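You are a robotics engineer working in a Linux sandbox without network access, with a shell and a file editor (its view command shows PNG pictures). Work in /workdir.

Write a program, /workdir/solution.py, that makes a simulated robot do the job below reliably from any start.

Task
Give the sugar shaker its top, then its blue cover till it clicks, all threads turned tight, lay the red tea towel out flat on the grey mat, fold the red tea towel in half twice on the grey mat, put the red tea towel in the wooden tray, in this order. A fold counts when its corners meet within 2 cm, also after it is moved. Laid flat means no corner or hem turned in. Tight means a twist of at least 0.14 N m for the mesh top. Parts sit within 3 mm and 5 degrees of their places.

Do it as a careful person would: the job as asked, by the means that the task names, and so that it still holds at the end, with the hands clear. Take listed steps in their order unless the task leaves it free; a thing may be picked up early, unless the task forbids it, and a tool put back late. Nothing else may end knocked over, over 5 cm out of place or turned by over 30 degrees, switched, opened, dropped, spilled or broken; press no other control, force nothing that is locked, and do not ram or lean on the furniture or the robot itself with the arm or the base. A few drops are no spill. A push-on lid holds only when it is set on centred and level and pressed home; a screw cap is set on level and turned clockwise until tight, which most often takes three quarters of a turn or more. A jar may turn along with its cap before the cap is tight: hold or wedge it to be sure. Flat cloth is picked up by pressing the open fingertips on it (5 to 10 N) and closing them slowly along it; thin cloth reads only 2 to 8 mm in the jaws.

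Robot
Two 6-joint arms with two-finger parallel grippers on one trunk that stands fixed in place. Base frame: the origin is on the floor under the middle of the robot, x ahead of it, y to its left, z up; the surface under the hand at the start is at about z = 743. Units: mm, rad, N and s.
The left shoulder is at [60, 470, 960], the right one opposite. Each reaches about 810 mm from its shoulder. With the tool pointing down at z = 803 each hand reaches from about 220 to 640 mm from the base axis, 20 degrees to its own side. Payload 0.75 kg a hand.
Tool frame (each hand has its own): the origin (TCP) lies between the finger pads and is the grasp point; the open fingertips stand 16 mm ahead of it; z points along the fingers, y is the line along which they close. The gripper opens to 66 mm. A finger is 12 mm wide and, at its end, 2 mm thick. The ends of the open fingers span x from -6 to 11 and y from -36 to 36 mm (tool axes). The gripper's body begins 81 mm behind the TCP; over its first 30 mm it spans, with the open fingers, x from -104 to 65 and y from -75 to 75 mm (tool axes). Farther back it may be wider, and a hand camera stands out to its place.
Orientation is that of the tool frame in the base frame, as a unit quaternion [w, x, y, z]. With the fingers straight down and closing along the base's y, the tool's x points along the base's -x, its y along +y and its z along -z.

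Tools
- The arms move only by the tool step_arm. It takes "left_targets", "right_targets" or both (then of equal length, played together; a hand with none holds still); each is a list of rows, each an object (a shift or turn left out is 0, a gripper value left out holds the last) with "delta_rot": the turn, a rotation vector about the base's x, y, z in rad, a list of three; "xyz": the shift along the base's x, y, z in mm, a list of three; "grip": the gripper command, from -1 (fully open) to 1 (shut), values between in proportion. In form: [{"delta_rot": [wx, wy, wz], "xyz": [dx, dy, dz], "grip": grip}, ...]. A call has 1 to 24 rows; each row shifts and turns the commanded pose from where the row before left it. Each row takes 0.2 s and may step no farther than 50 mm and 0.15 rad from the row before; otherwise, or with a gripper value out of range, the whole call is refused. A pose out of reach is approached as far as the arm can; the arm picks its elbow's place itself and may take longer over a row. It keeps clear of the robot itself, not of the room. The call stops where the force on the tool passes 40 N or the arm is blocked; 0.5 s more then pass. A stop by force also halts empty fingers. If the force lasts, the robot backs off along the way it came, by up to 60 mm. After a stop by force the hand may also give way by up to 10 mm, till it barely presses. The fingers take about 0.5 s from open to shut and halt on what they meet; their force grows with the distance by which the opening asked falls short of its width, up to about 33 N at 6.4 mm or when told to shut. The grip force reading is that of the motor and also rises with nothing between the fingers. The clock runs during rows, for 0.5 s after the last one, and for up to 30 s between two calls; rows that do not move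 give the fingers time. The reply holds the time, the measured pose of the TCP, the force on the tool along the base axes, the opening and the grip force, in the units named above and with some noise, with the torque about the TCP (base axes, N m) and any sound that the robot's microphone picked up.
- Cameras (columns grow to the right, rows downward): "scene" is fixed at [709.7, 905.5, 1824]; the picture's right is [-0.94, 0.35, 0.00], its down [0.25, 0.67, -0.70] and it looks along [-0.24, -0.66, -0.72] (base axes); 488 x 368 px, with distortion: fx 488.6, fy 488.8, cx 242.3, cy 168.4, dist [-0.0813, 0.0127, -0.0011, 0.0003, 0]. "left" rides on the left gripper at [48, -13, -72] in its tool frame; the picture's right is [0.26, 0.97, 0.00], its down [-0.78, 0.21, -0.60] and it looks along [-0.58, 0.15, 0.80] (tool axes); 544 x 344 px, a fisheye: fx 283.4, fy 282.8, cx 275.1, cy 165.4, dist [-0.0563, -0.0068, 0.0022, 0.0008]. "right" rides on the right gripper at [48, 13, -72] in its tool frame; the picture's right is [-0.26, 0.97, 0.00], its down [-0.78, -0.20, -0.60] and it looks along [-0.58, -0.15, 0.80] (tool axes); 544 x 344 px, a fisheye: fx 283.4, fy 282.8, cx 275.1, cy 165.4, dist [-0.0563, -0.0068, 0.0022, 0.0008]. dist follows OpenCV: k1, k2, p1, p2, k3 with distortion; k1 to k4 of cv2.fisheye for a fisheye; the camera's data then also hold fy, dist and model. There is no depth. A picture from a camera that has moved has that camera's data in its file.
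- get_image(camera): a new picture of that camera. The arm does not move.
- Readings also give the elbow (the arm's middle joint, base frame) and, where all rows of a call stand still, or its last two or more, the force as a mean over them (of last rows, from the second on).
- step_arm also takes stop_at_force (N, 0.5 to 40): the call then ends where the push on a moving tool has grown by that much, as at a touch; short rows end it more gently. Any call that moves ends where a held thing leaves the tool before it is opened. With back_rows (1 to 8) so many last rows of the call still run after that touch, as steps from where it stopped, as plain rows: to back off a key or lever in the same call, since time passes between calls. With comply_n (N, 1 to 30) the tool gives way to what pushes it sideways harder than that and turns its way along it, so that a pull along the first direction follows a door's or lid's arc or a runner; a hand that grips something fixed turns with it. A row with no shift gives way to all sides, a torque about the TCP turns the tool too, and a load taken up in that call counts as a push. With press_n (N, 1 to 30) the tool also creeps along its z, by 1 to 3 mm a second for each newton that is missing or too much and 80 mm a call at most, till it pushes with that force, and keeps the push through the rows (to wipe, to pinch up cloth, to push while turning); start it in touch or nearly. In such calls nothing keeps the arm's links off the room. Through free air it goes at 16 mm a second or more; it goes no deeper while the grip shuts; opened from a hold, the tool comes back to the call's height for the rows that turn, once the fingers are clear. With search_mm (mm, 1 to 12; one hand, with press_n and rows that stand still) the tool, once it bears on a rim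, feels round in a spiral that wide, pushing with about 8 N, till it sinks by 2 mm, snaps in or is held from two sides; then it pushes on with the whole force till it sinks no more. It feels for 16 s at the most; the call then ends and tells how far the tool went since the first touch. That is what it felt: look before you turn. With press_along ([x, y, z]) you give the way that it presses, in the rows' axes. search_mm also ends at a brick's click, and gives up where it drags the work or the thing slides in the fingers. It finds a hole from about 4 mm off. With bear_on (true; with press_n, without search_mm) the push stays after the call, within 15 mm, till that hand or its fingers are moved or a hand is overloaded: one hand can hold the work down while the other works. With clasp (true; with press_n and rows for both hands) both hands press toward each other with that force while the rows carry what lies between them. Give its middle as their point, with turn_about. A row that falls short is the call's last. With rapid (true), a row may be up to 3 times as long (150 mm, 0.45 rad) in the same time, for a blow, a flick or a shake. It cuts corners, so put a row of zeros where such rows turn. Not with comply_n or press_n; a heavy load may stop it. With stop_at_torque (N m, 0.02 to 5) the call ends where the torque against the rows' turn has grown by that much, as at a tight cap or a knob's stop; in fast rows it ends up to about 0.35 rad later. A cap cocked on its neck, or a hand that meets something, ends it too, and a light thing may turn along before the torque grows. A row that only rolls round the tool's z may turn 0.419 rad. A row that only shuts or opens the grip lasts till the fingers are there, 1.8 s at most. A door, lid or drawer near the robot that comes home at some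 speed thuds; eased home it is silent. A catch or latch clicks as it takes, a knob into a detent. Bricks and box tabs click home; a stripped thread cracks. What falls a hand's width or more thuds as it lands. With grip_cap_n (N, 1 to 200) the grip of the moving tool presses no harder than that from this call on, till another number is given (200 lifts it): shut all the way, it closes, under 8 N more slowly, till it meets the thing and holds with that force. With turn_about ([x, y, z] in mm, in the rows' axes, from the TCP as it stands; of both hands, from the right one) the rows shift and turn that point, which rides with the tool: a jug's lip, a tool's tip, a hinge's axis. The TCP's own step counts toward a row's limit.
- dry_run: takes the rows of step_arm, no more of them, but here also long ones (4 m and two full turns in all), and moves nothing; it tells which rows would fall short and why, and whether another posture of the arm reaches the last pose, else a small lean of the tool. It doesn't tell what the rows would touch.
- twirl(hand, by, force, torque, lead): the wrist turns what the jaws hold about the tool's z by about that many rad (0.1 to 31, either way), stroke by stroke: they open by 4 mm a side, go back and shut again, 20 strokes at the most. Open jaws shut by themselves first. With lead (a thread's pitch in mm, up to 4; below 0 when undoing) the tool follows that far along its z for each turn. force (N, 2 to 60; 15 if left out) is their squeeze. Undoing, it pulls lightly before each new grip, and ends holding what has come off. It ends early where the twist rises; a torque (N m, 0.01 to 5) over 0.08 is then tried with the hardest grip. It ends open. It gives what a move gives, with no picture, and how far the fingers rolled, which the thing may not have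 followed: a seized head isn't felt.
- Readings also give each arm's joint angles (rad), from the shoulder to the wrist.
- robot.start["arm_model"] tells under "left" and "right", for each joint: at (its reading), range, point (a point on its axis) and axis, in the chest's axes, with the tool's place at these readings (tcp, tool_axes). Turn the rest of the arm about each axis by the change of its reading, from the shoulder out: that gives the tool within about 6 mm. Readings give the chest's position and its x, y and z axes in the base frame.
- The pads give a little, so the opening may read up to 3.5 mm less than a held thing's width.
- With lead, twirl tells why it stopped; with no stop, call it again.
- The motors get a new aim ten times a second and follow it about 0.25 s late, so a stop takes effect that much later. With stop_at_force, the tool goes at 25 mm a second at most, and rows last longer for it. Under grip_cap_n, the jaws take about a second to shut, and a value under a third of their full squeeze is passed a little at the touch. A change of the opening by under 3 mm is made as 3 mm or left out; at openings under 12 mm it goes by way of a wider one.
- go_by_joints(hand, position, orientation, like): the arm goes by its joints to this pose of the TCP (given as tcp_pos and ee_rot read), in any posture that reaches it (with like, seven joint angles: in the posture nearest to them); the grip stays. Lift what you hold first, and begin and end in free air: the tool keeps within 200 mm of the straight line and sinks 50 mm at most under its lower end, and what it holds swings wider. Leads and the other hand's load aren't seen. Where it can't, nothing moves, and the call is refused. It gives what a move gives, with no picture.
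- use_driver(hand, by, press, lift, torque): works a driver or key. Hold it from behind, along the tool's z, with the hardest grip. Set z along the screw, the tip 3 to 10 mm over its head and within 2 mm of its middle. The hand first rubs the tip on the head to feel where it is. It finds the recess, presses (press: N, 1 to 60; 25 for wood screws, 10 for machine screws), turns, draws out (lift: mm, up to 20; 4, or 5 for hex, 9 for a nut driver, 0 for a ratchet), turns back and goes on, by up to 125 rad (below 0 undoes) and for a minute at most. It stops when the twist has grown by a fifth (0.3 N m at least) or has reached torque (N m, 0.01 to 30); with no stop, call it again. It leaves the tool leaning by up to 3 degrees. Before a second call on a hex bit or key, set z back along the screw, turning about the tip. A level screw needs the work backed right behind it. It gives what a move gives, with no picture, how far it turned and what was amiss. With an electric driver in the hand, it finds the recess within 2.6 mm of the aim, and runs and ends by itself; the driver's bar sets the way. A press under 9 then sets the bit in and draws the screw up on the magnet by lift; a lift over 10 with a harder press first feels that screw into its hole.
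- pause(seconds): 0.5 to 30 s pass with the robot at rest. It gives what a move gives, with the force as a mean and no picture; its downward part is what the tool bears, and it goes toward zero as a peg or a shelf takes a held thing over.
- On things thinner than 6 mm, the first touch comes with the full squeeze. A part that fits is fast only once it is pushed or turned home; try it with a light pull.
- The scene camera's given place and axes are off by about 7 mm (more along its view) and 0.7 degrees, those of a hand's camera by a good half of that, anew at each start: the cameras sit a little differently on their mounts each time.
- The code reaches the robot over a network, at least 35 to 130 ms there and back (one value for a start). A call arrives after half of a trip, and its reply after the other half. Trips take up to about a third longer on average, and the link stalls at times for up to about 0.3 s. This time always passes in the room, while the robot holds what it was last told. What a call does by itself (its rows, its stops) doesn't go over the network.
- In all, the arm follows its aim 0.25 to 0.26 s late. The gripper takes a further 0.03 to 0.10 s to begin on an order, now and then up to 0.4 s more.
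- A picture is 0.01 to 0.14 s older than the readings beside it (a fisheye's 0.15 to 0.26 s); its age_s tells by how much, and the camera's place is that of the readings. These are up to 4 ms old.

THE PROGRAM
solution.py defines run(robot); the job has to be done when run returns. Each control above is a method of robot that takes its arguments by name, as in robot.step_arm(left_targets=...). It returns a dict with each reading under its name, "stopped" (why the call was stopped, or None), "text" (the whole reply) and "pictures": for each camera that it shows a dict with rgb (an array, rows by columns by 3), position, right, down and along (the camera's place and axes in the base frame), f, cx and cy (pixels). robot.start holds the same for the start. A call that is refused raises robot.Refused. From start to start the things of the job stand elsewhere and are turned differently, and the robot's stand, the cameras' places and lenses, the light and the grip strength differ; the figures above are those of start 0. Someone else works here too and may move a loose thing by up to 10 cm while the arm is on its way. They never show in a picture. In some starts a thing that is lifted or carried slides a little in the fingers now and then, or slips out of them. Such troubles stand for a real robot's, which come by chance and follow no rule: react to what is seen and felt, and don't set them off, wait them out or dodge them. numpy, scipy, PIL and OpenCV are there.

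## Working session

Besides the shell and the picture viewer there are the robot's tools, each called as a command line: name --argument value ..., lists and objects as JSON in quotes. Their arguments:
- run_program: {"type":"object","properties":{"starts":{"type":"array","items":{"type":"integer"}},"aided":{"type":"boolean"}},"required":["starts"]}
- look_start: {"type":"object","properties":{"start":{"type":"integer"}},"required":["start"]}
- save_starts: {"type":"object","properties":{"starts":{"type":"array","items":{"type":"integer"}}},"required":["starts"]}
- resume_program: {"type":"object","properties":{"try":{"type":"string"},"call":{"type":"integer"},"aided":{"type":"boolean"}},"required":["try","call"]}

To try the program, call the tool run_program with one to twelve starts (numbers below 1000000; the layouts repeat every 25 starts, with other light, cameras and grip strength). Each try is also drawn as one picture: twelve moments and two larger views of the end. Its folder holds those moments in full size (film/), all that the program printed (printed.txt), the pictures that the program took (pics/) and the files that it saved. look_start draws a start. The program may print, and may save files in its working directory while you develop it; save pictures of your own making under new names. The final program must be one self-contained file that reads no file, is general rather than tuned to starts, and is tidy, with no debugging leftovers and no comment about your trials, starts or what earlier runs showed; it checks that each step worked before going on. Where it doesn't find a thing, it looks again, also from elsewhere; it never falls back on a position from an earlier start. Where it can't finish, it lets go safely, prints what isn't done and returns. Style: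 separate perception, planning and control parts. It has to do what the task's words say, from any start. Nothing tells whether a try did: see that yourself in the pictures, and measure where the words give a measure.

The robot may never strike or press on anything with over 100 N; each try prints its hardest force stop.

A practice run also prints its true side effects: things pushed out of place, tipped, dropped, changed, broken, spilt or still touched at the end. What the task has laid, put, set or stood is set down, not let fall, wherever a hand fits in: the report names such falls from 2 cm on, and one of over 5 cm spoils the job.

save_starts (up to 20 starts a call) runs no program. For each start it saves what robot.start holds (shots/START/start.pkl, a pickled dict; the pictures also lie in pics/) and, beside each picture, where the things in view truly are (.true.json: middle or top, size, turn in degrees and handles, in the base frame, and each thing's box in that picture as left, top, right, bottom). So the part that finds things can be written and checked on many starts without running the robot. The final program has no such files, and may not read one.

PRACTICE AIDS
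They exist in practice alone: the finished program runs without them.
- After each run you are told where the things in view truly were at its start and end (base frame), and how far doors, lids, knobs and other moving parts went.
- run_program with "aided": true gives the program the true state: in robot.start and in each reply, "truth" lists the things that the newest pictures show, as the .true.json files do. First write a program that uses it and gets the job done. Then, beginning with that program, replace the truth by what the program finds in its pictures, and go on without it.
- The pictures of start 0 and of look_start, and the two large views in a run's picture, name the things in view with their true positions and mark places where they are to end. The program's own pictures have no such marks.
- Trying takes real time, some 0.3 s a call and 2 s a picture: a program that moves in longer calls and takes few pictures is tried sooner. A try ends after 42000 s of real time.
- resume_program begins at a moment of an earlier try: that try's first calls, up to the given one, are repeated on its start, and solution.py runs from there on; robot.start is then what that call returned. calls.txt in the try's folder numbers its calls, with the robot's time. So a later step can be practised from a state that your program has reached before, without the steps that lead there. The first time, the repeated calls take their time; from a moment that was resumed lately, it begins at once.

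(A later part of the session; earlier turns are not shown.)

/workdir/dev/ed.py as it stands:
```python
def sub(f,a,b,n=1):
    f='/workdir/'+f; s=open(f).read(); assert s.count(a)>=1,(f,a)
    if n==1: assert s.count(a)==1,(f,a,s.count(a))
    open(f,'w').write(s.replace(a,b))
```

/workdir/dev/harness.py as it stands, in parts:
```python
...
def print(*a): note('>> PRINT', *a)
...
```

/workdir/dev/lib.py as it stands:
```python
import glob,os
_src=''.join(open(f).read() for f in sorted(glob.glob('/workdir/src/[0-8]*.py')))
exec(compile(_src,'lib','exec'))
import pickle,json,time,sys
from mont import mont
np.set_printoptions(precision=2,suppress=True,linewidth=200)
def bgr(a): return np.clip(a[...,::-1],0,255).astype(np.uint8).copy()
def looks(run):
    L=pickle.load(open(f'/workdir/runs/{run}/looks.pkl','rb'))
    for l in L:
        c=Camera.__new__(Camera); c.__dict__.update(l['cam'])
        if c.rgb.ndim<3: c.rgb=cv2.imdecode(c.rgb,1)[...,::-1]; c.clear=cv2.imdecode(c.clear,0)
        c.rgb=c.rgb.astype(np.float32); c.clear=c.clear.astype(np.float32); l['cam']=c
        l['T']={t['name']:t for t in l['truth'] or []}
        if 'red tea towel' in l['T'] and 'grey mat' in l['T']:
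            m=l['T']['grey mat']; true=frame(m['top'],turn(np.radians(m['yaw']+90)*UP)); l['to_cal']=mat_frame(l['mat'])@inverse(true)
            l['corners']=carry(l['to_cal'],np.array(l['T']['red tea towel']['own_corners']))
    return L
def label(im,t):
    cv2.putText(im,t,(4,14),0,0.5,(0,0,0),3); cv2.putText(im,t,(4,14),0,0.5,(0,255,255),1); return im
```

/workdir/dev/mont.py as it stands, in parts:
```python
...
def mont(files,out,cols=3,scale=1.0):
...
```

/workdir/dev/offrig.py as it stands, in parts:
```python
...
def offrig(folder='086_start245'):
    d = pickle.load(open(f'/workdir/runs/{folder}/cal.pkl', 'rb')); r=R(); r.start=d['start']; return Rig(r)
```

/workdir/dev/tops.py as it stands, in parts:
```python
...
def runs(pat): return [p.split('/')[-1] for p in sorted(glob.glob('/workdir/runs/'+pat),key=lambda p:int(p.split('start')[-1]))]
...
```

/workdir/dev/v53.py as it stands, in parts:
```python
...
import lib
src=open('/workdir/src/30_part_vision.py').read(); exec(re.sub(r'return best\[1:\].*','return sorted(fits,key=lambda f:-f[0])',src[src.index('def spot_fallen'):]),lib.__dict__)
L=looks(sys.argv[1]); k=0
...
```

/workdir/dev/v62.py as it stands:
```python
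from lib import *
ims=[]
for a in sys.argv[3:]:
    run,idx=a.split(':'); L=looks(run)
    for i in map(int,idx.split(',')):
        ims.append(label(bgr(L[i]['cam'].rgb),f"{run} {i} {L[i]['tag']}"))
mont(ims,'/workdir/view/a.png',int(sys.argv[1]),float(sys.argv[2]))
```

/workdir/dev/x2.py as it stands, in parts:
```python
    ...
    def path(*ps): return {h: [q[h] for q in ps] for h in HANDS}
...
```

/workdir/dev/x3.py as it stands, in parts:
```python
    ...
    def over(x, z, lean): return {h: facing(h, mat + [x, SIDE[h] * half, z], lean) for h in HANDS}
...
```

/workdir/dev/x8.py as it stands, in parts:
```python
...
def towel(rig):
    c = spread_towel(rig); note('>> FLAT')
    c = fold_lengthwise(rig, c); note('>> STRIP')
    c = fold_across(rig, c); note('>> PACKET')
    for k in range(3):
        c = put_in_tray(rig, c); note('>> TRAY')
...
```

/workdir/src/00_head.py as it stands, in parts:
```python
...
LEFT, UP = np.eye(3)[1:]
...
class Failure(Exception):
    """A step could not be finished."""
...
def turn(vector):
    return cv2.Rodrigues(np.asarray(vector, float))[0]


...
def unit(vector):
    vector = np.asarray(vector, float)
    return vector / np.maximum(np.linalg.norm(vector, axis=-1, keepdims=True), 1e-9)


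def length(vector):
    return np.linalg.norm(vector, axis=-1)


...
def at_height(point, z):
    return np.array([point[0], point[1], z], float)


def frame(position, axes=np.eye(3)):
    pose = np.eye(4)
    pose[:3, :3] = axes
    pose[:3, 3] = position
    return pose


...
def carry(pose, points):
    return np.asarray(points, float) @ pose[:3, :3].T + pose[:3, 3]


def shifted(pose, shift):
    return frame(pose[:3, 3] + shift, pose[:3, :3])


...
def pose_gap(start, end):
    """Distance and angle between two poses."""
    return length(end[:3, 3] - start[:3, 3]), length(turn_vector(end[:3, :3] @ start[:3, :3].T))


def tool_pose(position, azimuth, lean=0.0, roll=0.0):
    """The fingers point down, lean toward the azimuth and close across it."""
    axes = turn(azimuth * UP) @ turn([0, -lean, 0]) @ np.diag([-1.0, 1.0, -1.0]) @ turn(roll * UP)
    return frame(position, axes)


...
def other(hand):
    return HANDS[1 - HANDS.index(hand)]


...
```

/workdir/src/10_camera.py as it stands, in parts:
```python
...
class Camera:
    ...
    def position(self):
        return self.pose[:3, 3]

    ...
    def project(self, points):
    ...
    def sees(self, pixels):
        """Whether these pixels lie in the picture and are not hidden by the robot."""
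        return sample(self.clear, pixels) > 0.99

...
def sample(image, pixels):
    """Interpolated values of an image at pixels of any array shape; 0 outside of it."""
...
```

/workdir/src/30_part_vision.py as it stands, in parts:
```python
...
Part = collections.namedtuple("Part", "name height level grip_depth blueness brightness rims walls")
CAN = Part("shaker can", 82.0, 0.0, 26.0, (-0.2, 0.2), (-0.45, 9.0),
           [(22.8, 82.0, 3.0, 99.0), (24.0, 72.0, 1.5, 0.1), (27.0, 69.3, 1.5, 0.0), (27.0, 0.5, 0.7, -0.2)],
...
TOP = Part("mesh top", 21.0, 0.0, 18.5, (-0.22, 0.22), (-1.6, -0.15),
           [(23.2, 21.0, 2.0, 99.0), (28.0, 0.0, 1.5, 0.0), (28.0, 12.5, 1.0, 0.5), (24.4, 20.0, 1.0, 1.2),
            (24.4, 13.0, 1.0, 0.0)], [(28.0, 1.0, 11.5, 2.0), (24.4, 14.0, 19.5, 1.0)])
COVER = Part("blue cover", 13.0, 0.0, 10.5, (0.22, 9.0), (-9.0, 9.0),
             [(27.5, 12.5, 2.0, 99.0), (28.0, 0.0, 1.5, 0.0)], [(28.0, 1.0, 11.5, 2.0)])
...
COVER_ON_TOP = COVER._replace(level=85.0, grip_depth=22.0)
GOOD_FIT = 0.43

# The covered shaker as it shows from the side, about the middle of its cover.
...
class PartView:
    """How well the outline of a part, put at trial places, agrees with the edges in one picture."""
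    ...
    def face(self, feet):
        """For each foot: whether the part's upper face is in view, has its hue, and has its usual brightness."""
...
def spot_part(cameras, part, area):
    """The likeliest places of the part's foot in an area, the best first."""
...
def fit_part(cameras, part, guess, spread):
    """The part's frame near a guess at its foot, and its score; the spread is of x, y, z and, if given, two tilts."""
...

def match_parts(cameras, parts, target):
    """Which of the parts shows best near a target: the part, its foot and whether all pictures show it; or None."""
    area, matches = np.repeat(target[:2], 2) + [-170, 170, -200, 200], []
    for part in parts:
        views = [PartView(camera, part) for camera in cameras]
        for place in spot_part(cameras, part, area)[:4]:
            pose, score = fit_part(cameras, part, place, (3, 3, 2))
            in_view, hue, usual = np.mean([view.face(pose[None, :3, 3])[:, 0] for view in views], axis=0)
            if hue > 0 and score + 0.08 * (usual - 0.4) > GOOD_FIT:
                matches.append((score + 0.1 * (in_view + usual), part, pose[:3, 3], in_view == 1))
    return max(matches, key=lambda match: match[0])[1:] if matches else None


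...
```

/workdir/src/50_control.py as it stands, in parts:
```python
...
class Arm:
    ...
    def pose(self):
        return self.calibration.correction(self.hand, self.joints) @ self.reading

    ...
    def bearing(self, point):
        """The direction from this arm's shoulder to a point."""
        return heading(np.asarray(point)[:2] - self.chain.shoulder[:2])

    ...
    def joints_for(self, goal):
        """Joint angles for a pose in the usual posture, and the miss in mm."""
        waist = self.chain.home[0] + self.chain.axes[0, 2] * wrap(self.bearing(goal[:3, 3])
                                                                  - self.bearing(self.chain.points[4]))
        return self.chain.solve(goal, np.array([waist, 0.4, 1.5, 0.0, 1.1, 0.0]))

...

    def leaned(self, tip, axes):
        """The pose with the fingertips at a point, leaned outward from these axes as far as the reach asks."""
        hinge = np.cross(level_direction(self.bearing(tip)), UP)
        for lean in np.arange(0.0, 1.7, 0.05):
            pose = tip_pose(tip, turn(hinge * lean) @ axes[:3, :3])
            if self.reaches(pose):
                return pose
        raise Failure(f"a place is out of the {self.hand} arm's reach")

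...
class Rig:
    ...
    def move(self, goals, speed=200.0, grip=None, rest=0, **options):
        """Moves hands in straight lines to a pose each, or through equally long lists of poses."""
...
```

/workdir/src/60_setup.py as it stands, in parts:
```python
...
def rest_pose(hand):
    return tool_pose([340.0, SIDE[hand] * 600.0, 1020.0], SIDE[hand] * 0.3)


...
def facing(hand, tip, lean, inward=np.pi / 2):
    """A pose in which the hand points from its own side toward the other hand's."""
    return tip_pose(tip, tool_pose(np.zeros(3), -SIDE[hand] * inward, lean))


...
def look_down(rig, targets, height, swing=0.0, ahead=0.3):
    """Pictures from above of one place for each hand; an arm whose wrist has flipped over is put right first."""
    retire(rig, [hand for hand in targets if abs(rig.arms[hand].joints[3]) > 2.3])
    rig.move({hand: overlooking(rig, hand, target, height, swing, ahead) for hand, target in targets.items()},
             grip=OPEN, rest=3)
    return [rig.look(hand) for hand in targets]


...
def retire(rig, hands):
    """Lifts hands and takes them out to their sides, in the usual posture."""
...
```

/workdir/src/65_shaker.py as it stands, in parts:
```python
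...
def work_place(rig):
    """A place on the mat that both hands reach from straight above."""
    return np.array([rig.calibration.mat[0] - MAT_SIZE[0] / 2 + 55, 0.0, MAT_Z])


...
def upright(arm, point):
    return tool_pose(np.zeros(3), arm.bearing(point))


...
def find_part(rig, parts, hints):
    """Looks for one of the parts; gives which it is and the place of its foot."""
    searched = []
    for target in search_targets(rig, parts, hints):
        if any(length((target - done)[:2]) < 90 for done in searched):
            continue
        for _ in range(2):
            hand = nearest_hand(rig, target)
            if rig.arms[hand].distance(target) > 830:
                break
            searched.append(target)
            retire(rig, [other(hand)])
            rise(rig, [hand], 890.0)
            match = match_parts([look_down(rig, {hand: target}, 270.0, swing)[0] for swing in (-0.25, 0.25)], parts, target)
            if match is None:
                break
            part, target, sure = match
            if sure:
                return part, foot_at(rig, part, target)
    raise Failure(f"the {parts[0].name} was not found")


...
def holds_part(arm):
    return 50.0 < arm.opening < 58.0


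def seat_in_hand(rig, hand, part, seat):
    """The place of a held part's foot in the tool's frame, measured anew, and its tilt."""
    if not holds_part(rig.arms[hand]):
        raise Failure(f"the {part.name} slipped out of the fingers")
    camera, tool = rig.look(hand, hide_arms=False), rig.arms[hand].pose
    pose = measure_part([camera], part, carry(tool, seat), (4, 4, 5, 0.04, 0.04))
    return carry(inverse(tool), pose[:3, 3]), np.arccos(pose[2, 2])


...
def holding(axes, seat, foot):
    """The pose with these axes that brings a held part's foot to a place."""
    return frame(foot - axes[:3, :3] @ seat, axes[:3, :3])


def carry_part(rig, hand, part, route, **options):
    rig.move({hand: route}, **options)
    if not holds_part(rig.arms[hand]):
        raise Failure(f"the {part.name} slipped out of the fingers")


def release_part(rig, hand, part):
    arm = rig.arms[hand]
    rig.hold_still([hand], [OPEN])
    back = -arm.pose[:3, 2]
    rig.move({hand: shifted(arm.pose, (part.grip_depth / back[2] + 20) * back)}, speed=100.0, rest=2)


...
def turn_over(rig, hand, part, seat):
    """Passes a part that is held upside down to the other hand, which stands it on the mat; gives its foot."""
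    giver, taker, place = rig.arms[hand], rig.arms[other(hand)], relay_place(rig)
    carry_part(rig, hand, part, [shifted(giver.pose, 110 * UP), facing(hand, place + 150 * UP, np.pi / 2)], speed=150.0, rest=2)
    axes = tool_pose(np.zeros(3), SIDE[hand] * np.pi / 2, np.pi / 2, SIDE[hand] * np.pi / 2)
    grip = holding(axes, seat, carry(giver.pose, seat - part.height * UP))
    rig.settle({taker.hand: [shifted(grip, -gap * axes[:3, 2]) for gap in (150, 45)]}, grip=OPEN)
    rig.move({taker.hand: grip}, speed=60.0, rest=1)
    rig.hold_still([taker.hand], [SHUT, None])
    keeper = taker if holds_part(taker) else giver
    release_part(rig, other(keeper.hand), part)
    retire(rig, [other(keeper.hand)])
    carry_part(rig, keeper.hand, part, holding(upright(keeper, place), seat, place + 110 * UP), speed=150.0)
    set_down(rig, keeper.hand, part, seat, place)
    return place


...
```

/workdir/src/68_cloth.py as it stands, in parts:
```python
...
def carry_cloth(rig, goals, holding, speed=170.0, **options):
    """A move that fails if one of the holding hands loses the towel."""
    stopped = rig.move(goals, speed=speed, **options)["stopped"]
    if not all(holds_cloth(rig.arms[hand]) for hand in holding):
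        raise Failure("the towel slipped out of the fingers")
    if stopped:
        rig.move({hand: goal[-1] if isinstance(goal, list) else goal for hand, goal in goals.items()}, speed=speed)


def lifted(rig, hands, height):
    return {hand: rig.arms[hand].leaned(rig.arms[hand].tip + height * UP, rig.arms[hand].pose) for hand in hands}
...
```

View /workdir/view/a.png

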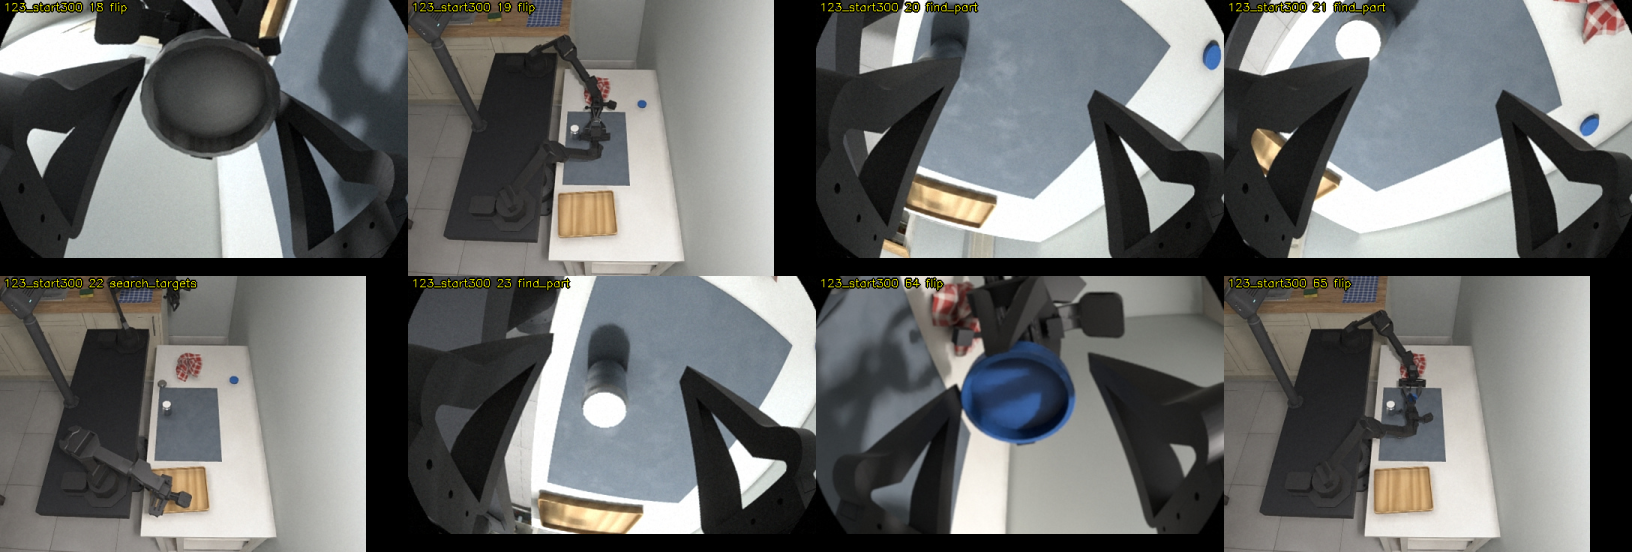

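```bash
cd /workdir && python3 - <<'EOF'
import sys; sys.path.insert(0,'dev')
from ed import sub
f='src/50_control.py'
sub(f,'''    def leaned(self, tip, axes):''','''    def sweep(self, goal):
        """Poses on the way to a goal along which all joints turn evenly, so that the wrist does not flip over."""
        return [self.chain.pose(joints) for joints in np.linspace(self.joints, self.joints_for(goal)[0], 9)[1:-1]] + [goal]

    def confirm(self, goal):
        """Fails if the tool has ended far from a pose, or from the last of a list."""
        distance, angle = pose_gap(self.pose, goal[-1] if isinstance(goal, list) else goal)
        if distance > 35 or angle > 0.5:
            raise Failure(f"the {self.hand} arm did not get where it was sent")

    def leaned(self, tip, axes):''')
f='src/68_cloth.py'
sub(f,'''for hand, goal in goals.items()}, speed=speed)
''','''for hand, goal in goals.items()}, speed=speed)
    for hand in set(holding) & set(goals):
        rig.arms[hand].confirm(goals[hand])
''')
sub(f,'''    """A move that fails if one of the holding hands loses the towel."""''','''    """A move that fails if one of the holding hands loses the towel or does not arrive."""''')
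f='src/65_shaker.py'
sub(f,'''        raise Failure(f"the {part.name} slipped out of the fingers")


def release_part''','''        raise Failure(f"the {part.name} slipped out of the fingers")
    rig.arms[hand].confirm(route)


def release_part''')
sub(f,'(part.grip_depth / back[2] + 20) * back','(part.grip_depth / max(back[2], 0.4) + 20) * back')
sub(f,'''    carry_part(rig, hand, part, [shifted(giver.pose, 110 * UP), facing(hand, place + 150 * UP, np.pi / 2)], speed=150.0, rest=2)
''','''    carry_part(rig, hand, part, shifted(giver.pose, 130 * UP), speed=150.0)
    carry_part(rig, hand, part, giver.sweep(facing(hand, place + 150 * UP, np.pi / 2)), speed=150.0, rest=2)
''')
sub(f,'''[shifted(grip, -gap * axes[:3, 2]) for gap in (150, 45)]}''','''taker.sweep(shifted(grip, -100 * axes[:3, 2])) + [shifted(grip, -45 * axes[:3, 2])]}''')
sub(f,'''    retire(rig, [other(keeper.hand)])
    carry_part(rig, keeper.hand, part, holding(upright(keeper, place), seat, place + 110 * UP), speed=150.0)''','''    rig.move({idle.hand: idle.sweep(rest_pose(idle.hand))})
    carry_part(rig, keeper.hand, part, keeper.sweep(holding(upright(keeper, place), seat, place + 110 * UP)), speed=150.0)''')
sub(f,'''    keeper = taker if holds_part(taker) else giver
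    release_part(rig, other(keeper.hand), part)''','''    keeper, idle = (taker, giver) if holds_part(taker) else (giver, taker)
    release_part(rig, idle.hand, part)''')
EOF
cd dev; cat > /tmp/t.py <<'EOF'
import sys; sys.path.insert(0,'/workdir/dev')
from offrig import *
rig=offrig(); a=rig.arms['left']
def show(s,g,q5=None):
    a.joints=a.joints_for(s)[0]
    if q5: a.joints[5]=q5
    print(a.joints_for(g), [p[:3,3].round().astype(int).tolist() for p in a.sweep(g)])
f=facing('left',[438,0,893],np.pi/2); t=f@frame([0,0,0],turn(-np.pi/2*UP))
show(tool_pose([373,150,890],a.bearing([373,150])),f)
show(rest_pose('left'),shifted(t,100*LEFT))
show(shifted(f,60*LEFT),rest_pose('left'))
show(t,tool_pose([438,0,870],a.bearing([438,0])))
EOF
python3 /tmp/t.py; cd ..; for s in 300 301 303 304; do grep -B8 -m2 'move_part FAILED.*not where' runs/123_start$s/log.txt | grep look | sed 's/| towel.*//'; done; grep -B14 'did not get round' runs/123_start302/log.txt runs/123_start338/log.txt | sed 's/| towel.*//; s/ M\[[^]]*\]//; s/runs.123_start//' | cut -c1-200
```

```text
(array([ 0.59,  0.81,  1.61,  2.04,  1.19, -2.52]), np.float64(0.0023058659098735283)) [[346, 127, 872], [326, 102, 864], [316, 75, 864], [318, 50, 870], [332, 29, 879], [358, 15, 888], [395, 9, 894], [438, 15, 896]]
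(array([ 0.39,  0.72,  1.83,  1.9 ,  1.36, -1.02]), np.float64(0.0030843397870268883)) [[376, 530, 993], [400, 457, 974], [416, 385, 962], [426, 318, 954], [432, 257, 947], [436, 203, 936], [438, 156, 920], [438, 115, 896]]
(array([-0.44, -0.16,  1.88, -0.  ,  1.42, -0.14]), np.float64(0.028339313527591465)) [[443, 120, 923], [445, 173, 940], [443, 233, 951], [438, 300, 959], [427, 372, 966], [409, 449, 977], [381, 526, 994], [340, 600, 1020]]
(array([ 0.89,  1.18,  0.45, -0.  ,  1.76, -0.  ]), np.float64(94.22205332143135)) [[399, -9, 893], [366, -19, 881], [342, -18, 861], [332, -10, 839], [335, 2, 818], [351, 16, 804], [376, 29, 800], [438, 0, 870]]
[123 180s] look 22 scene search_targets can [323, -1, 784] y-48 t0 | top [283, 202, 752] y-70 t3 | cover [725, 241, 746] y-55 t0 
[125 190s] look 23 left find_part can [323, -1, 784] y-48 t0 | top [283, 202, 752] y-70 t3 | cover [725, 241, 746] y-55 t0 
[127 192s] look 24 left find_part can [323, -1, 784] y-48 t0 | top [283, 202, 752] y-70 t3 | cover [725, 241, 746] y-55 t0 
[130 197s] look 25 left grip_part can [323, -1, 784] y-48 t0 | top [283, 202, 752] y-70 t3 | cover [725, 241, 746] y-55 t0 
[104 157s] look 18 left find_part can [322, -4, 784] y-25 t0 | top [289, 164, 753] y-63 t0 | cover [712, 242, 746] y-71 t0 
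[106 159s] look 19 left find_part can [322, -4, 784] y-25 t0 | top [289, 164, 753] y-63 t0 | cover [712, 242, 746] y-71 t0 
[109 163s] look 20 left grip_part can [322, -4, 784] y-25 t0 | top [289, 164, 753] y-63 t0 | cover [712, 242, 746] y-71 t0 
[114 172s] look 22 scene search_targets can [322, 2, 784] y-37 t0 | top [268, 204, 752] y-54 t3 | cover [702, 242, 746] y-70 t0 
[116 182s] look 23 left find_part can [322, 2, 784] y-37 t0 | top [268, 204, 752] y-54 t3 | cover [702, 242, 746] y-70 t0 
[118 184s] look 24 left find_part can [322, 2, 784] y-37 t0 | top [268, 204, 752] y-54 t3 | cover [702, 242, 746] y-70 t0 
[121 189s] look 25 left grip_part can [322, 2, 784] y-37 t0 | top [268, 204, 752] y-54 t3 | cover [702, 242, 746] y-70 t0 
[256 431s] look 61 left find_part can [323, 3, 784] y-51 t0 | top [265, 202, 752] y9 t3 | cover [580, 264, 746] y-94 t0 
[258 433s] look 62 left find_part can [323, 3, 784] y-51 t0 | top [265, 202, 752] y9 t3 | cover [580, 264, 746] y-94 t0 
[261 438s] look 63 left grip_part can [323, 3, 784] y-51 t0 | top [265, 202, 752] y9 t3 | cover [580, 264, 746] y-94 t0 
302/log.txt-[212 357s] look 59 left seat_in_hand can [324, 0, 784] y-22 t0 | top [437, -1, 785] y-12 t4 | cover [704, 202, 746] y-128 t0 
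302/log.txt-[213 358s]    . step_arm  [3] 1.7s l p[434.6, -2.9, 765.6] F[-7.0, 9.7, 1.7] w54.9 g33.3 
302/log.txt-[214 360s]    . step_arm  [4] 1.6s l p[436.9, -6.1, 762.8] F[-8.7, 11.3, 8.4] w54.9 g32.7 
302/log.txt-[215 361s]    . step_arm  [1] 0.8s l p[439.4, -5.1, 763.2] F[-10.0, 14.0, 7.8] w65.7 g0.0 
302/log.txt-[216 362s]    . step_arm  [4] 0.9s l p[431.8, -1.5, 792.5] F[9.0, -11.4, -3.3] w65.7 g0.0 
302/log.txt-[216 362s] >> < move_part 
302/log.txt-[217 364s]    . step_arm  [4] 0.9s l p[432.0, -4.2, 923.9] F[-7.5, 10.7, -2.2] w65.7 g0.0 
302/log.txt-[218 367s]    . step_arm  [14] 2.1s l p[345.6, 595.9, 1016.6] F[-5.0, -2.1, -3.1] w65.7 g0.1 
302/log.txt-[219 371s]    . step_arm  [16] 2.5s r p[430.3, -2.5, 844.1] F[-8.2, -9.5, -0.2] w65.7 g0.0 
302/log.txt-[220 372s]    . step_arm  [5] 1.0s r p[439.2, -1.0, 796.0] F[-9.4, -10.1, 0.1] w65.7 g0.1 
302/log.txt-[221 372s] look 60 right grip_part can [324, 0, 784] y-22 t0 | top [439, -5, 753] y-12 t0 | cover [704, 202, 746] y-128 t0 
302/log.txt-[222 374s]    . step_arm  [3] 0.9s r p[439.3, -2.7, 788.7] F[10.2, 12.0, -2.0] w65.7 g0.0 
302/log.txt-[223 375s]    . step_arm  [3] 0.8s r p[438.5, -3.6, 789.5] F[10.2, 10.6, -2.4] w65.7 g0.0 
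302/log.txt-[224 376s]    . step_arm  [5] 1.0s r p[440.8, 0.0, 770.4] F[2.0, 1.0, 2.0] w65.7 g0.1 
302/log.txt:[224 376s] >> < move_part FAILED the fingers did not get round the mesh top
302/log.txt:[224 376s] >> PRINT Setback: the fingers did not get round the mesh top
--
338/log.txt-[47 66s] >> < move_part 
338/log.txt-[48 67s]    . step_arm  [1] 0.7s r p[367.3, 5.4, 895.5] F[-0.5, -1.4, -4.2] w66.0 g0.0 
338/log.txt-[49 71s]    . step_arm  [16] 2.4s r p[605.5, -422.5, 939.9] F[-14.6, -1.3, -3.6] w66.0 g0.2 
338/log.txt-[50 71s] look 6 right find_part can [372, 1, 784] y-36 t0 | top [773, -417, 750] y-102 t0 | cover [660, 257, 746] y-61 t0 
338/log.txt-[51 73s]    . step_arm  [7] 1.2s r p[606.2, -445.0, 935.8] F[16.4, 2.2, 2.8] w66.0 g0.0 
338/log.txt-[52 73s] look 7 right find_part can [372, 1, 784] y-36 t0 | top [773, -417, 750] y-102 t0 | cover [660, 257, 746] y-61 t0 
338/log.txt-[53 77s]    . step_arm  [8] 2.2s r p[700.8, -419.6, 835.0] F[2.3, -0.7, 1.5] w66.0 g0.1 
338/log.txt-[54 79s]    . step_arm  [6] 1.2s r p[738.5, -415.5, 789.6] F[-11.0, -1.2, 4.1] w66.0 g0.0 
338/log.txt-[55 79s] look 8 right grip_part can [372, 1, 784] y-36 t0 | top [773, -417, 750] y-102 t0 | cover [660, 257, 746] y-61 t0 
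338/log.txt-[56 80s]    . step_arm  [3] 0.8s r p[748.2, -417.1, 790.2] F[-11.8, -1.1, 1.8] w66.0 g0.2 
338/log.txt-[57 81s]    . step_arm  [3] 0.8s r p[747.0, -418.0, 785.5] F[-4.7, -0.5, 2.1] w66.0 g0.1 
338/log.txt-[58 82s]    . step_arm  [3] 0.7s r p[747.0, -418.9, 785.4] F[6.2, 0.9, -2.9] w66.0 g0.0 
338/log.txt-[59 84s]    . step_arm  [3] 0.8s r p[746.7, -419.4, 785.2] F[2.7, 0.0, -4.7] w66.0 g0.1 
338/log.txt-[60 85s]    . step_arm  [5] 1.0s r p[770.2, -416.4, 771.3] F[-13.8, -1.7, 2.6] w66.0 g0.2 
338/log.txt:[60 85s] >> < move_part FAILED the fingers did not get round the mesh top
338/log.txt:[60 85s] >> PRINT Setback: the fingers did not get round the mesh top
```

```bash
cd /workdir/dev && cat > mkface.py <<'EOF'
from tops import *
out=[]
for run in sum([runs(p+'_start*') for p in sys.argv[1:]],[]):
    for i,l in enumerate(looks(run)):
        if l['tag'] not in ('grip_part','close_on_part','held','seat_in_hand','find_part'): continue
        c=l['cam']
        for n in ('mesh top','blue cover'):
            t=l['T'].get(n)
            if not t or 'to_cal' not in l or t['centre'][2]>760: continue
            p=carry(l['to_cal'],t['centre'])
            if length(p-c.position)>(420 if l['tag']=='find_part' else 170) or not c.sees(c.project(p[None]))[0] and l['tag']=='find_part': continue
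            c.rgb=c.rgb.astype(np.uint8); c.clear=c.clear.astype(np.uint8)
            if l['tag']=='find_part' and t['tilt']<90: continue
            out.append(dict(run=run,i=i,tag=l['tag'],name=n,p=p,tilt=t['tilt'],cam=c))
pickle.dump(out,open('faces.pkl','wb')); print(len(out))
EOF
python3 mkface.py 123 086 076 065 && cat > v81.py <<'EOF'
from tops import *
F=pickle.load(open('faces.pkl','rb')); ims=[]
TOP_OVER=TOP._replace(rims=[(28.0,21.0,2.0,99.0),(25.0,21.0,1.0,99.0),(28.0,8.5,1.0,0.0)],walls=[(28.0,9.5,20.0,2.0)])
for f in F:
    if f['tilt']<90 or f['name']!='mesh top' or (f['run'][:3]=='086' and f['i']>30): continue
    c=f['cam']; c.rgb=c.rgb.astype(np.float32); c.clear=c.clear.astype(np.float32)
    foot=f['p']-10.5*UP; r=[fit_part([c],m,foot,(4,4,1.5)) for m in (TOP,TOP_OVER)]
    print(f['run'][-3:],f['i'],f['tag'],*[f"{(p[:2,3]-foot[:2]).round(1)} {s:.2f}" for p,s in r])
    if f['tag']=='grip_part':
        p=c.project(f['p'][None])[0]; ims.append(label(cv2.getRectSubPix(bgr(c.rgb),(230,230),tuple(map(float,p))),f"{f['run'][-3:]} {f['i']}"))
for f in F:
    if f['name']=='blue cover' and f['run'][:3]=='123' and f['tag']!='find_part' and (f['tilt']>90 or f['tag']=='held'):
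        c=f['cam'];p=c.project(f['p'][None])[0]; ims.append(label(cv2.getRectSubPix(bgr(c.rgb),(230,230),tuple(map(float,p))),f"{f['run'][-3:]} {f['i']} {f['tilt']}"))
mont(ims,'/workdir/view/a.png',7,1)
EOF
python3 v81.py | awk 'NR%2==1' | head -50
```

```text
535
300 47 find_part [-3.  3.] 0.65 [0.8 0.7] 0.80
300 49 grip_part [-3.3  6.7] 0.71 [1.3 2.2] 0.78
300 52 grip_part [-0.8  4.7] 0.50 [0.5 1.2] 0.57
300 66 find_part [-0.2  6. ] 0.62 [-0.5  1.8] 0.74
300 70 find_part [-4.7  3.5] 0.44 [-0.8  0.2] 0.53
300 73 seat_in_hand [0. 0.] 0.00 [0. 0.] 0.00
302 75 find_part [-1.3  2. ] 0.42 [-2.  -1.7] 0.52
302 77 close_on_part [-4.4  2. ] 0.57 [-0.3 -1.5] 0.77
302 80 close_on_part [-2.1 -0.8] 0.53 [-1.7 -2.5] 0.62
241 24 close_on_part [6.5 4. ] 0.74 [5.2 3.3] 0.69
241 30 find_part [-3.5  3. ] 0.54 [0.  1.3] 0.62
```

View /workdir/view/a.png

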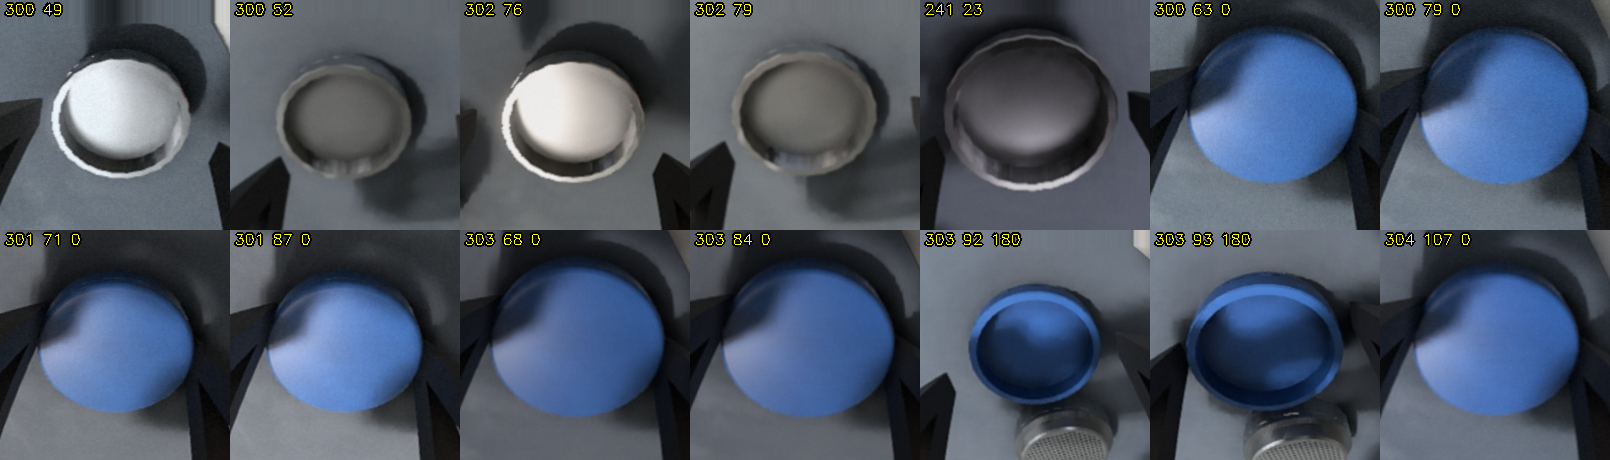

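```bash
cd /workdir/dev && python3 v62.py 3 0.8 123_start300:23,24,25 123_start301:18,19,20; awk -F'[][ ]' '$2>=127 && $2<=131' ../runs/123_start300/log.txt | cut -c1-250
```

```text
[127 192s] look 24 left find_part can [323, -1, 784] y-48 t0 | top [283, 202, 752] y-70 t3 | cover [725, 241, 746] y-55 t0 | towel own [[390, 315, 742], [424, 227, 741], [496, 242, 770], [512, 443, 741]] top 804.0 open 0.26
[128 195s]    . step_arm  [3] 1.8s l p[309.2, 54.8, 847.5] F[-0.4, -1.6, 2.5] M[0.08, 0.13, 0.04] w65.9 g0.0 
[129 197s]    . step_arm  [6] 1.2s l p[313.5, 51.2, 788.7] F[1.3, -2.4, 2.3] M[0.23, 0.09, 0.02] w65.9 g0.2 
[130 197s] look 25 left grip_part can [323, -1, 784] y-48 t0 | top [283, 202, 752] y-70 t3 | cover [725, 241, 746] y-55 t0 | towel own [[390, 315, 742], [424, 227, 741], [496, 242, 770], [512, 443, 741]] top 804.0 open 0.26
[130 197s] >> < move_part FAILED the mesh top is not where it was
[130 197s] >> < move_part FAILED the mesh top is not where it was
[130 197s] >> PRINT Setback: the mesh top is not where it was
[131 198s]    . step_arm  [3] 0.9s l p[309.4, 58.6, 846.5] F[-1.1, 1.4, -4.4] M[-0.19, -0.11, -0.04] w65.9 g0.1 
```

View /workdir/view/a.png

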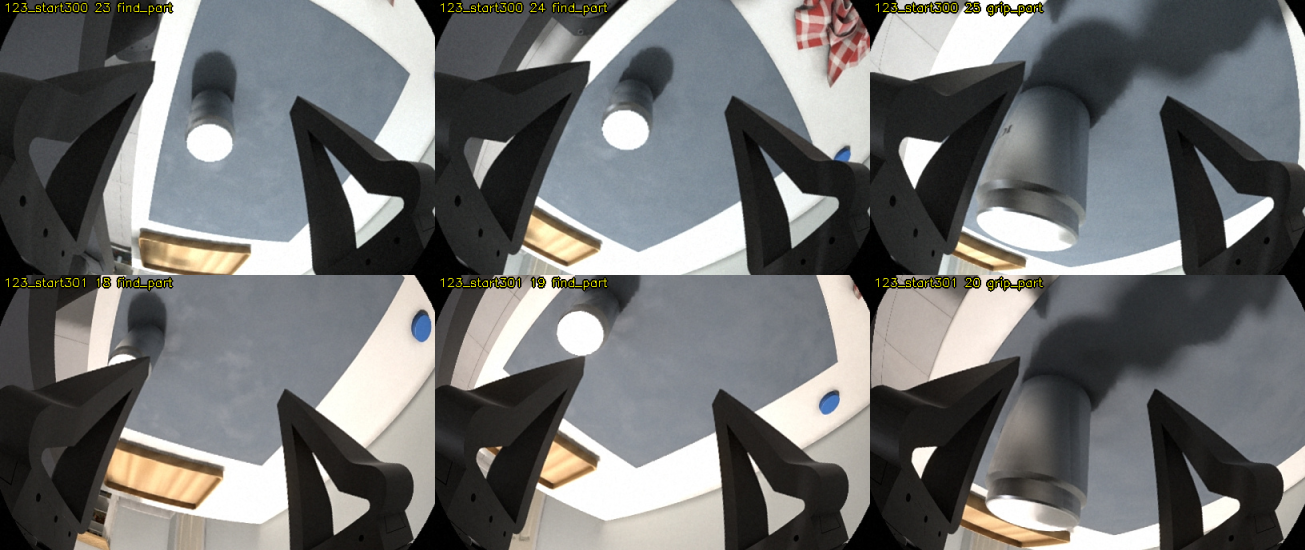

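```bash
cd /workdir/dev && cat > v82.py <<'EOF'
from tops import *
from multiprocessing import Pool
def job(run):
    L=looks(run); out=[]; i=0; n=0
    while i<len(L)-1 and n<9:
        a,b=L[i],L[i+1]
        if not(a['tag']==b['tag']=='find_part') or 'to_cal' not in b: i+=1; continue
        i+=2
        t=b['T']['mesh top']; can=b['T']['shaker can']
        if t['centre'][2]>760 or can['centre'][0]>400: continue
        n+=1
        cams=[a['cam'],b['cam']]; c=a['cam']
        # aim point
        ray=c.pose[:3,2]; tg=c.position+ray*(745-c.position[2])/ray[2]; tg=tg-81*unit(at_height(ray,0))
        area=np.repeat(tg[:2],2)+[-170,170,-200,200]; views=[PartView(c,TOP) for c in cams]; p=carry(b['to_cal'],t['centre'])
        for place in spot_part(cams,TOP,area)[:3]:
            pose,score=fit_part(cams,TOP,place,(3,3,2)); iv,hue,us=np.mean([v.face(pose[None,:3,3])[:,0] for v in views],axis=0)
            s=score+0.08*(us-0.4)
            if hue>0 and s>0.4: out.append((round(s,2),length((pose[:3,3]-p)[:2])<14,t['tilt']>90,abs(p[1]+60)<240 and p[0]<620,iv,us,run[:3]+run[-4:],i-2,pose[:2,3].astype(int).tolist()))
    return out
rs=runs('123_*')+runs('086_*')+runs('076_*')[:8]
R=sum(Pool(2).map(job,rs),[])
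for true in (True,False):
    print(true,' '.join(f"{r[0]}{'o' if r[2] else ''}{'m' if r[3] else ''}{'' if r[4]==1 else 'h'}"+('' if true else f'@{r[6]}:{r[7]}{r[8]}'.replace(' ','')) for r in sorted(R) if r[1]==true))
EOF
time python3 v82.py
```

```text
True 0.4h 0.42 0.43h 0.43h 0.43 0.46h 0.46 0.5 0.51 0.51m 0.52h 0.53om 0.54 0.54om 0.55 0.55 0.55om 0.56h 0.56 0.56m 0.56m 0.57h 0.57h 0.57h 0.57 0.58 0.58mh 0.58omh 0.58omh 0.58omh 0.6 0.6 0.6 0.6 0.61 0.61 0.61 0.62 0.62 0.62 0.62 0.63h 0.63 0.63m 0.64h 0.64h 0.64 0.65h 0.65 0.65 0.65 0.65 0.65 0.65 0.65m 0.65om 0.66 0.66 0.66 0.68 0.69m 0.7m 0.73m 0.74m
False 0.4h@123t301:39[314,46] 0.41@123t300:31[311,44] 0.41@123t304:25[306,53] 0.41m@086t237:29[314,39] 0.41om@123t300:47[313,49] 0.42@123t300:26[313,48] 0.42@123t301:45[310,45] 0.42@123t302:32[308,51] 0.42@123t303:26[308,50] 0.42@123t303:47[308,50] 0.42mh@086t237:26[316,45] 0.42m@086t237:24[308,38] 0.42m@123t301:21[310,43] 0.43@123t301:47[314,46] 0.43@123t302:29[307,51] 0.43@123t303:23[308,50] 0.43m@086t237:35[314,40] 0.43m@123t301:18[314,46] 0.44@123t300:23[313,47] 0.44m@086t237:17[308,41] 0.44m@086t246:20[373,45] 0.45@123t301:42[309,47] 0.45@123t303:31[308,48] 0.45m@123t301:26[308,50]
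real	1m18.264s
user	2m14.282s
sys	0m12.493s
```

```bash
cd /workdir && python3 - <<'EOF'
import sys; sys.path.insert(0,'dev')
from ed import sub
f='src/30_part_vision.py'
sub(f,'''GOOD_FIT = 0.43
''','''OVERTURNED = {TOP.name: TOP._replace(rims=[(28.0, 21.0, 2.0, 99.0), (25.0, 21.0, 1.0, 99.0), (28.0, 8.5, 1.0, 0.0)],
                                     walls=[(28.0, 9.5, 20.0, 2.0)]),
              COVER.name: COVER._replace(rims=[(28.0, 13.0, 2.0, 99.0), (28.0, 0.5, 1.5, 0.0)])}
COVER_MOUTH = COVER._replace(blueness=(0.0, 9.0), rims=[(24.5, 13.0, 2.0, 99.0)], walls=[(28.0, 1.0, 11.5, 0.0)])
GOOD_FIT = 0.43
CLEAR_FIT = 0.49
''')
sub(f,'''def match_parts(cameras, parts, target):
    """Which of the parts shows best near a target: the part, its foot and whether all pictures show it; or None."""
''','''def perforation(camera, centre):
    """How far the strongest fine ripple on a level face stands out from the grain."""
    points = centre + np.mgrid[-16:16:0.5, -16:16:0.5, :1].T[0]
    shade = np.log(sample(camera.rgb, camera.project(points)).mean(2) + 20)
    spectrum = np.abs(np.fft.fft2((shade - cv2.GaussianBlur(shade, (0, 0), 2)) * np.outer(np.hanning(64), np.hanning(64))))
    frequency = np.hypot(*np.meshgrid(*[np.fft.fftfreq(64, 0.5)] * 2))
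    band = spectrum[np.abs(frequency - 0.45) < 0.15]
    return band.max() / (np.median(band) + 0.05)


def lies_overturned(camera, part, foot):
    """Whether a loose top or cover shows its hollow side in a picture from close by."""
    if part is TOP:
        return perforation(camera, foot + TOP.height * UP) < 15
    return part is COVER and fit_part([camera], COVER_MOUTH, fit_part([camera], part, foot, (4, 4, 1.5))[0][:3, 3], (0.3,) * 3)[1] > 0.6


def match_parts(cameras, parts, target, shadowed=None):
    """The part that shows best near a target, its foot and whether all pictures show it, or None; beside a shadowed
    place it has to show clearly."""
''')
sub(f,'''            if hue > 0 and score + 0.08 * (usual - 0.4) > GOOD_FIT:
''','''            doubtful = shadowed is not None and length(pose[:3, 3] - shadowed) < 100
            if hue > 0 and score + 0.08 * (usual - 0.4) > (CLEAR_FIT if doubtful else GOOD_FIT):
''')
f='src/65_shaker.py'
sub(f,'''            match = match_parts([look_down(rig, {hand: target}, 270.0, swing)[0] for swing in (-0.25, 0.25)], parts, target)
''','''            cameras = [look_down(rig, {hand: target}, 270.0, swing)[0] for swing in (-0.25, 0.25)]
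            match = match_parts(cameras, parts, target, work_place(rig) if TOP in parts else None)
''')
EOF
cd dev; cat > v83.py <<'EOF'
from tops import *
F=pickle.load(open('faces.pkl','rb')); R=collections.defaultdict(list)
for f in F:
    if f['tag'] not in ('grip_part','close_on_part','held'): continue
    c=f['cam']; c.rgb=c.rgb.astype(np.float32); c.clear=c.clear.astype(np.float32)
    if length(c.project(f['p'][None])[0]-[275,110])>70: continue
    if f['name']=='mesh top': v=perforation(c,f['p']+10.5*UP+[3,2,0])
    else:
        if f['tilt']<90 and f['i']%2: continue
        v=fit_part([c], COVER_MOUTH, fit_part([c], COVER, f['p']-6.5*UP, (4, 4, 1.5))[0][:3, 3], (0.3,) * 3)[1]
    R[f['name'],f['tag'],f['tilt']>90].append((round(float(v),2),f['run'][:3]+f['run'][-4:]+':%d'%f['i']))
for k,v in sorted(R.items()): v.sort(); print(k,len(v),v[:4],v[len(v)//2][0],v[-3:])
EOF
python3 v83.py
```

```text
('blue cover', 'close_on_part', False) 44 [(0.18, '123t300:72'), (0.26, '086t239:36'), (0.27, '086t245:28'), (0.27, '123t300:62')] 0.32 [(0.41, '065t167:28'), (0.47, '065t114:36'), (0.47, '076t213:30')]
('blue cover', 'close_on_part', True) 1 [(0.73, '123t303:93')] 0.73 [(0.73, '123t303:93')]
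('blue cover', 'grip_part', False) 42 [(0.03, '065t166:22'), (0.11, '123t303:76'), (0.23, '065t114:38'), (0.23, '086t247:28')] 0.32 [(0.44, '065t163:38'), (0.45, '086t250:26'), (0.46, '076t203:30')]
('blue cover', 'grip_part', True) 1 [(0.75, '123t303:92')] 0.75 [(0.75, '123t303:92')]
('blue cover', 'held', False) 2 [(0.11, '123t303:84'), (0.19, '123t303:68')] 0.19 [(0.11, '123t303:84'), (0.19, '123t303:68')]
('mesh top', 'close_on_part', False) 110 [(6.77, '086t241:21'), (40.38, '065t168:29'), (44.11, '065t163:27'), (44.88, '086t243:11')] 63.7 [(112.2, '123t300:13'), (126.65, '076t213:15'), (133.9, '123t338:12')]
('mesh top', 'close_on_part', True) 9 [(2.64, '086t241:42'), (2.71, '123t300:53'), (2.88, '086t241:33'), (2.92, '086t241:51')] 3.43 [(3.68, '123t300:50'), (5.34, '123t302:80'), (5.68, '086t241:24')]
('mesh top', 'grip_part', False) 138 [(4.91, '086t237:130'), (6.16, '086t237:82'), (6.59, '086t237:127'), (6.63, '086t237:55')] 61.07 [(115.65, '076t213:14'), (129.32, '123t338:8'), (136.88, '123t338:11')]
('mesh top', 'grip_part', True) 9 [(1.92, '123t302:76'), (2.12, '086t241:32'), (2.19, '123t300:52'), (2.34, '086t241:59')] 2.57 [(2.88, '123t302:79'), (2.95, '123t300:49'), (3.19, '086t241:23')]
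('mesh top', 'held', False) 11 [(48.05, '123t300:41'), (50.05, '123t304:17'), (50.71, '123t303:41'), (54.5, '123t338:16')] 58.78 [(64.71, '123t301:15'), (70.22, '123t302:68'), (70.9, '123t301:36')]
```

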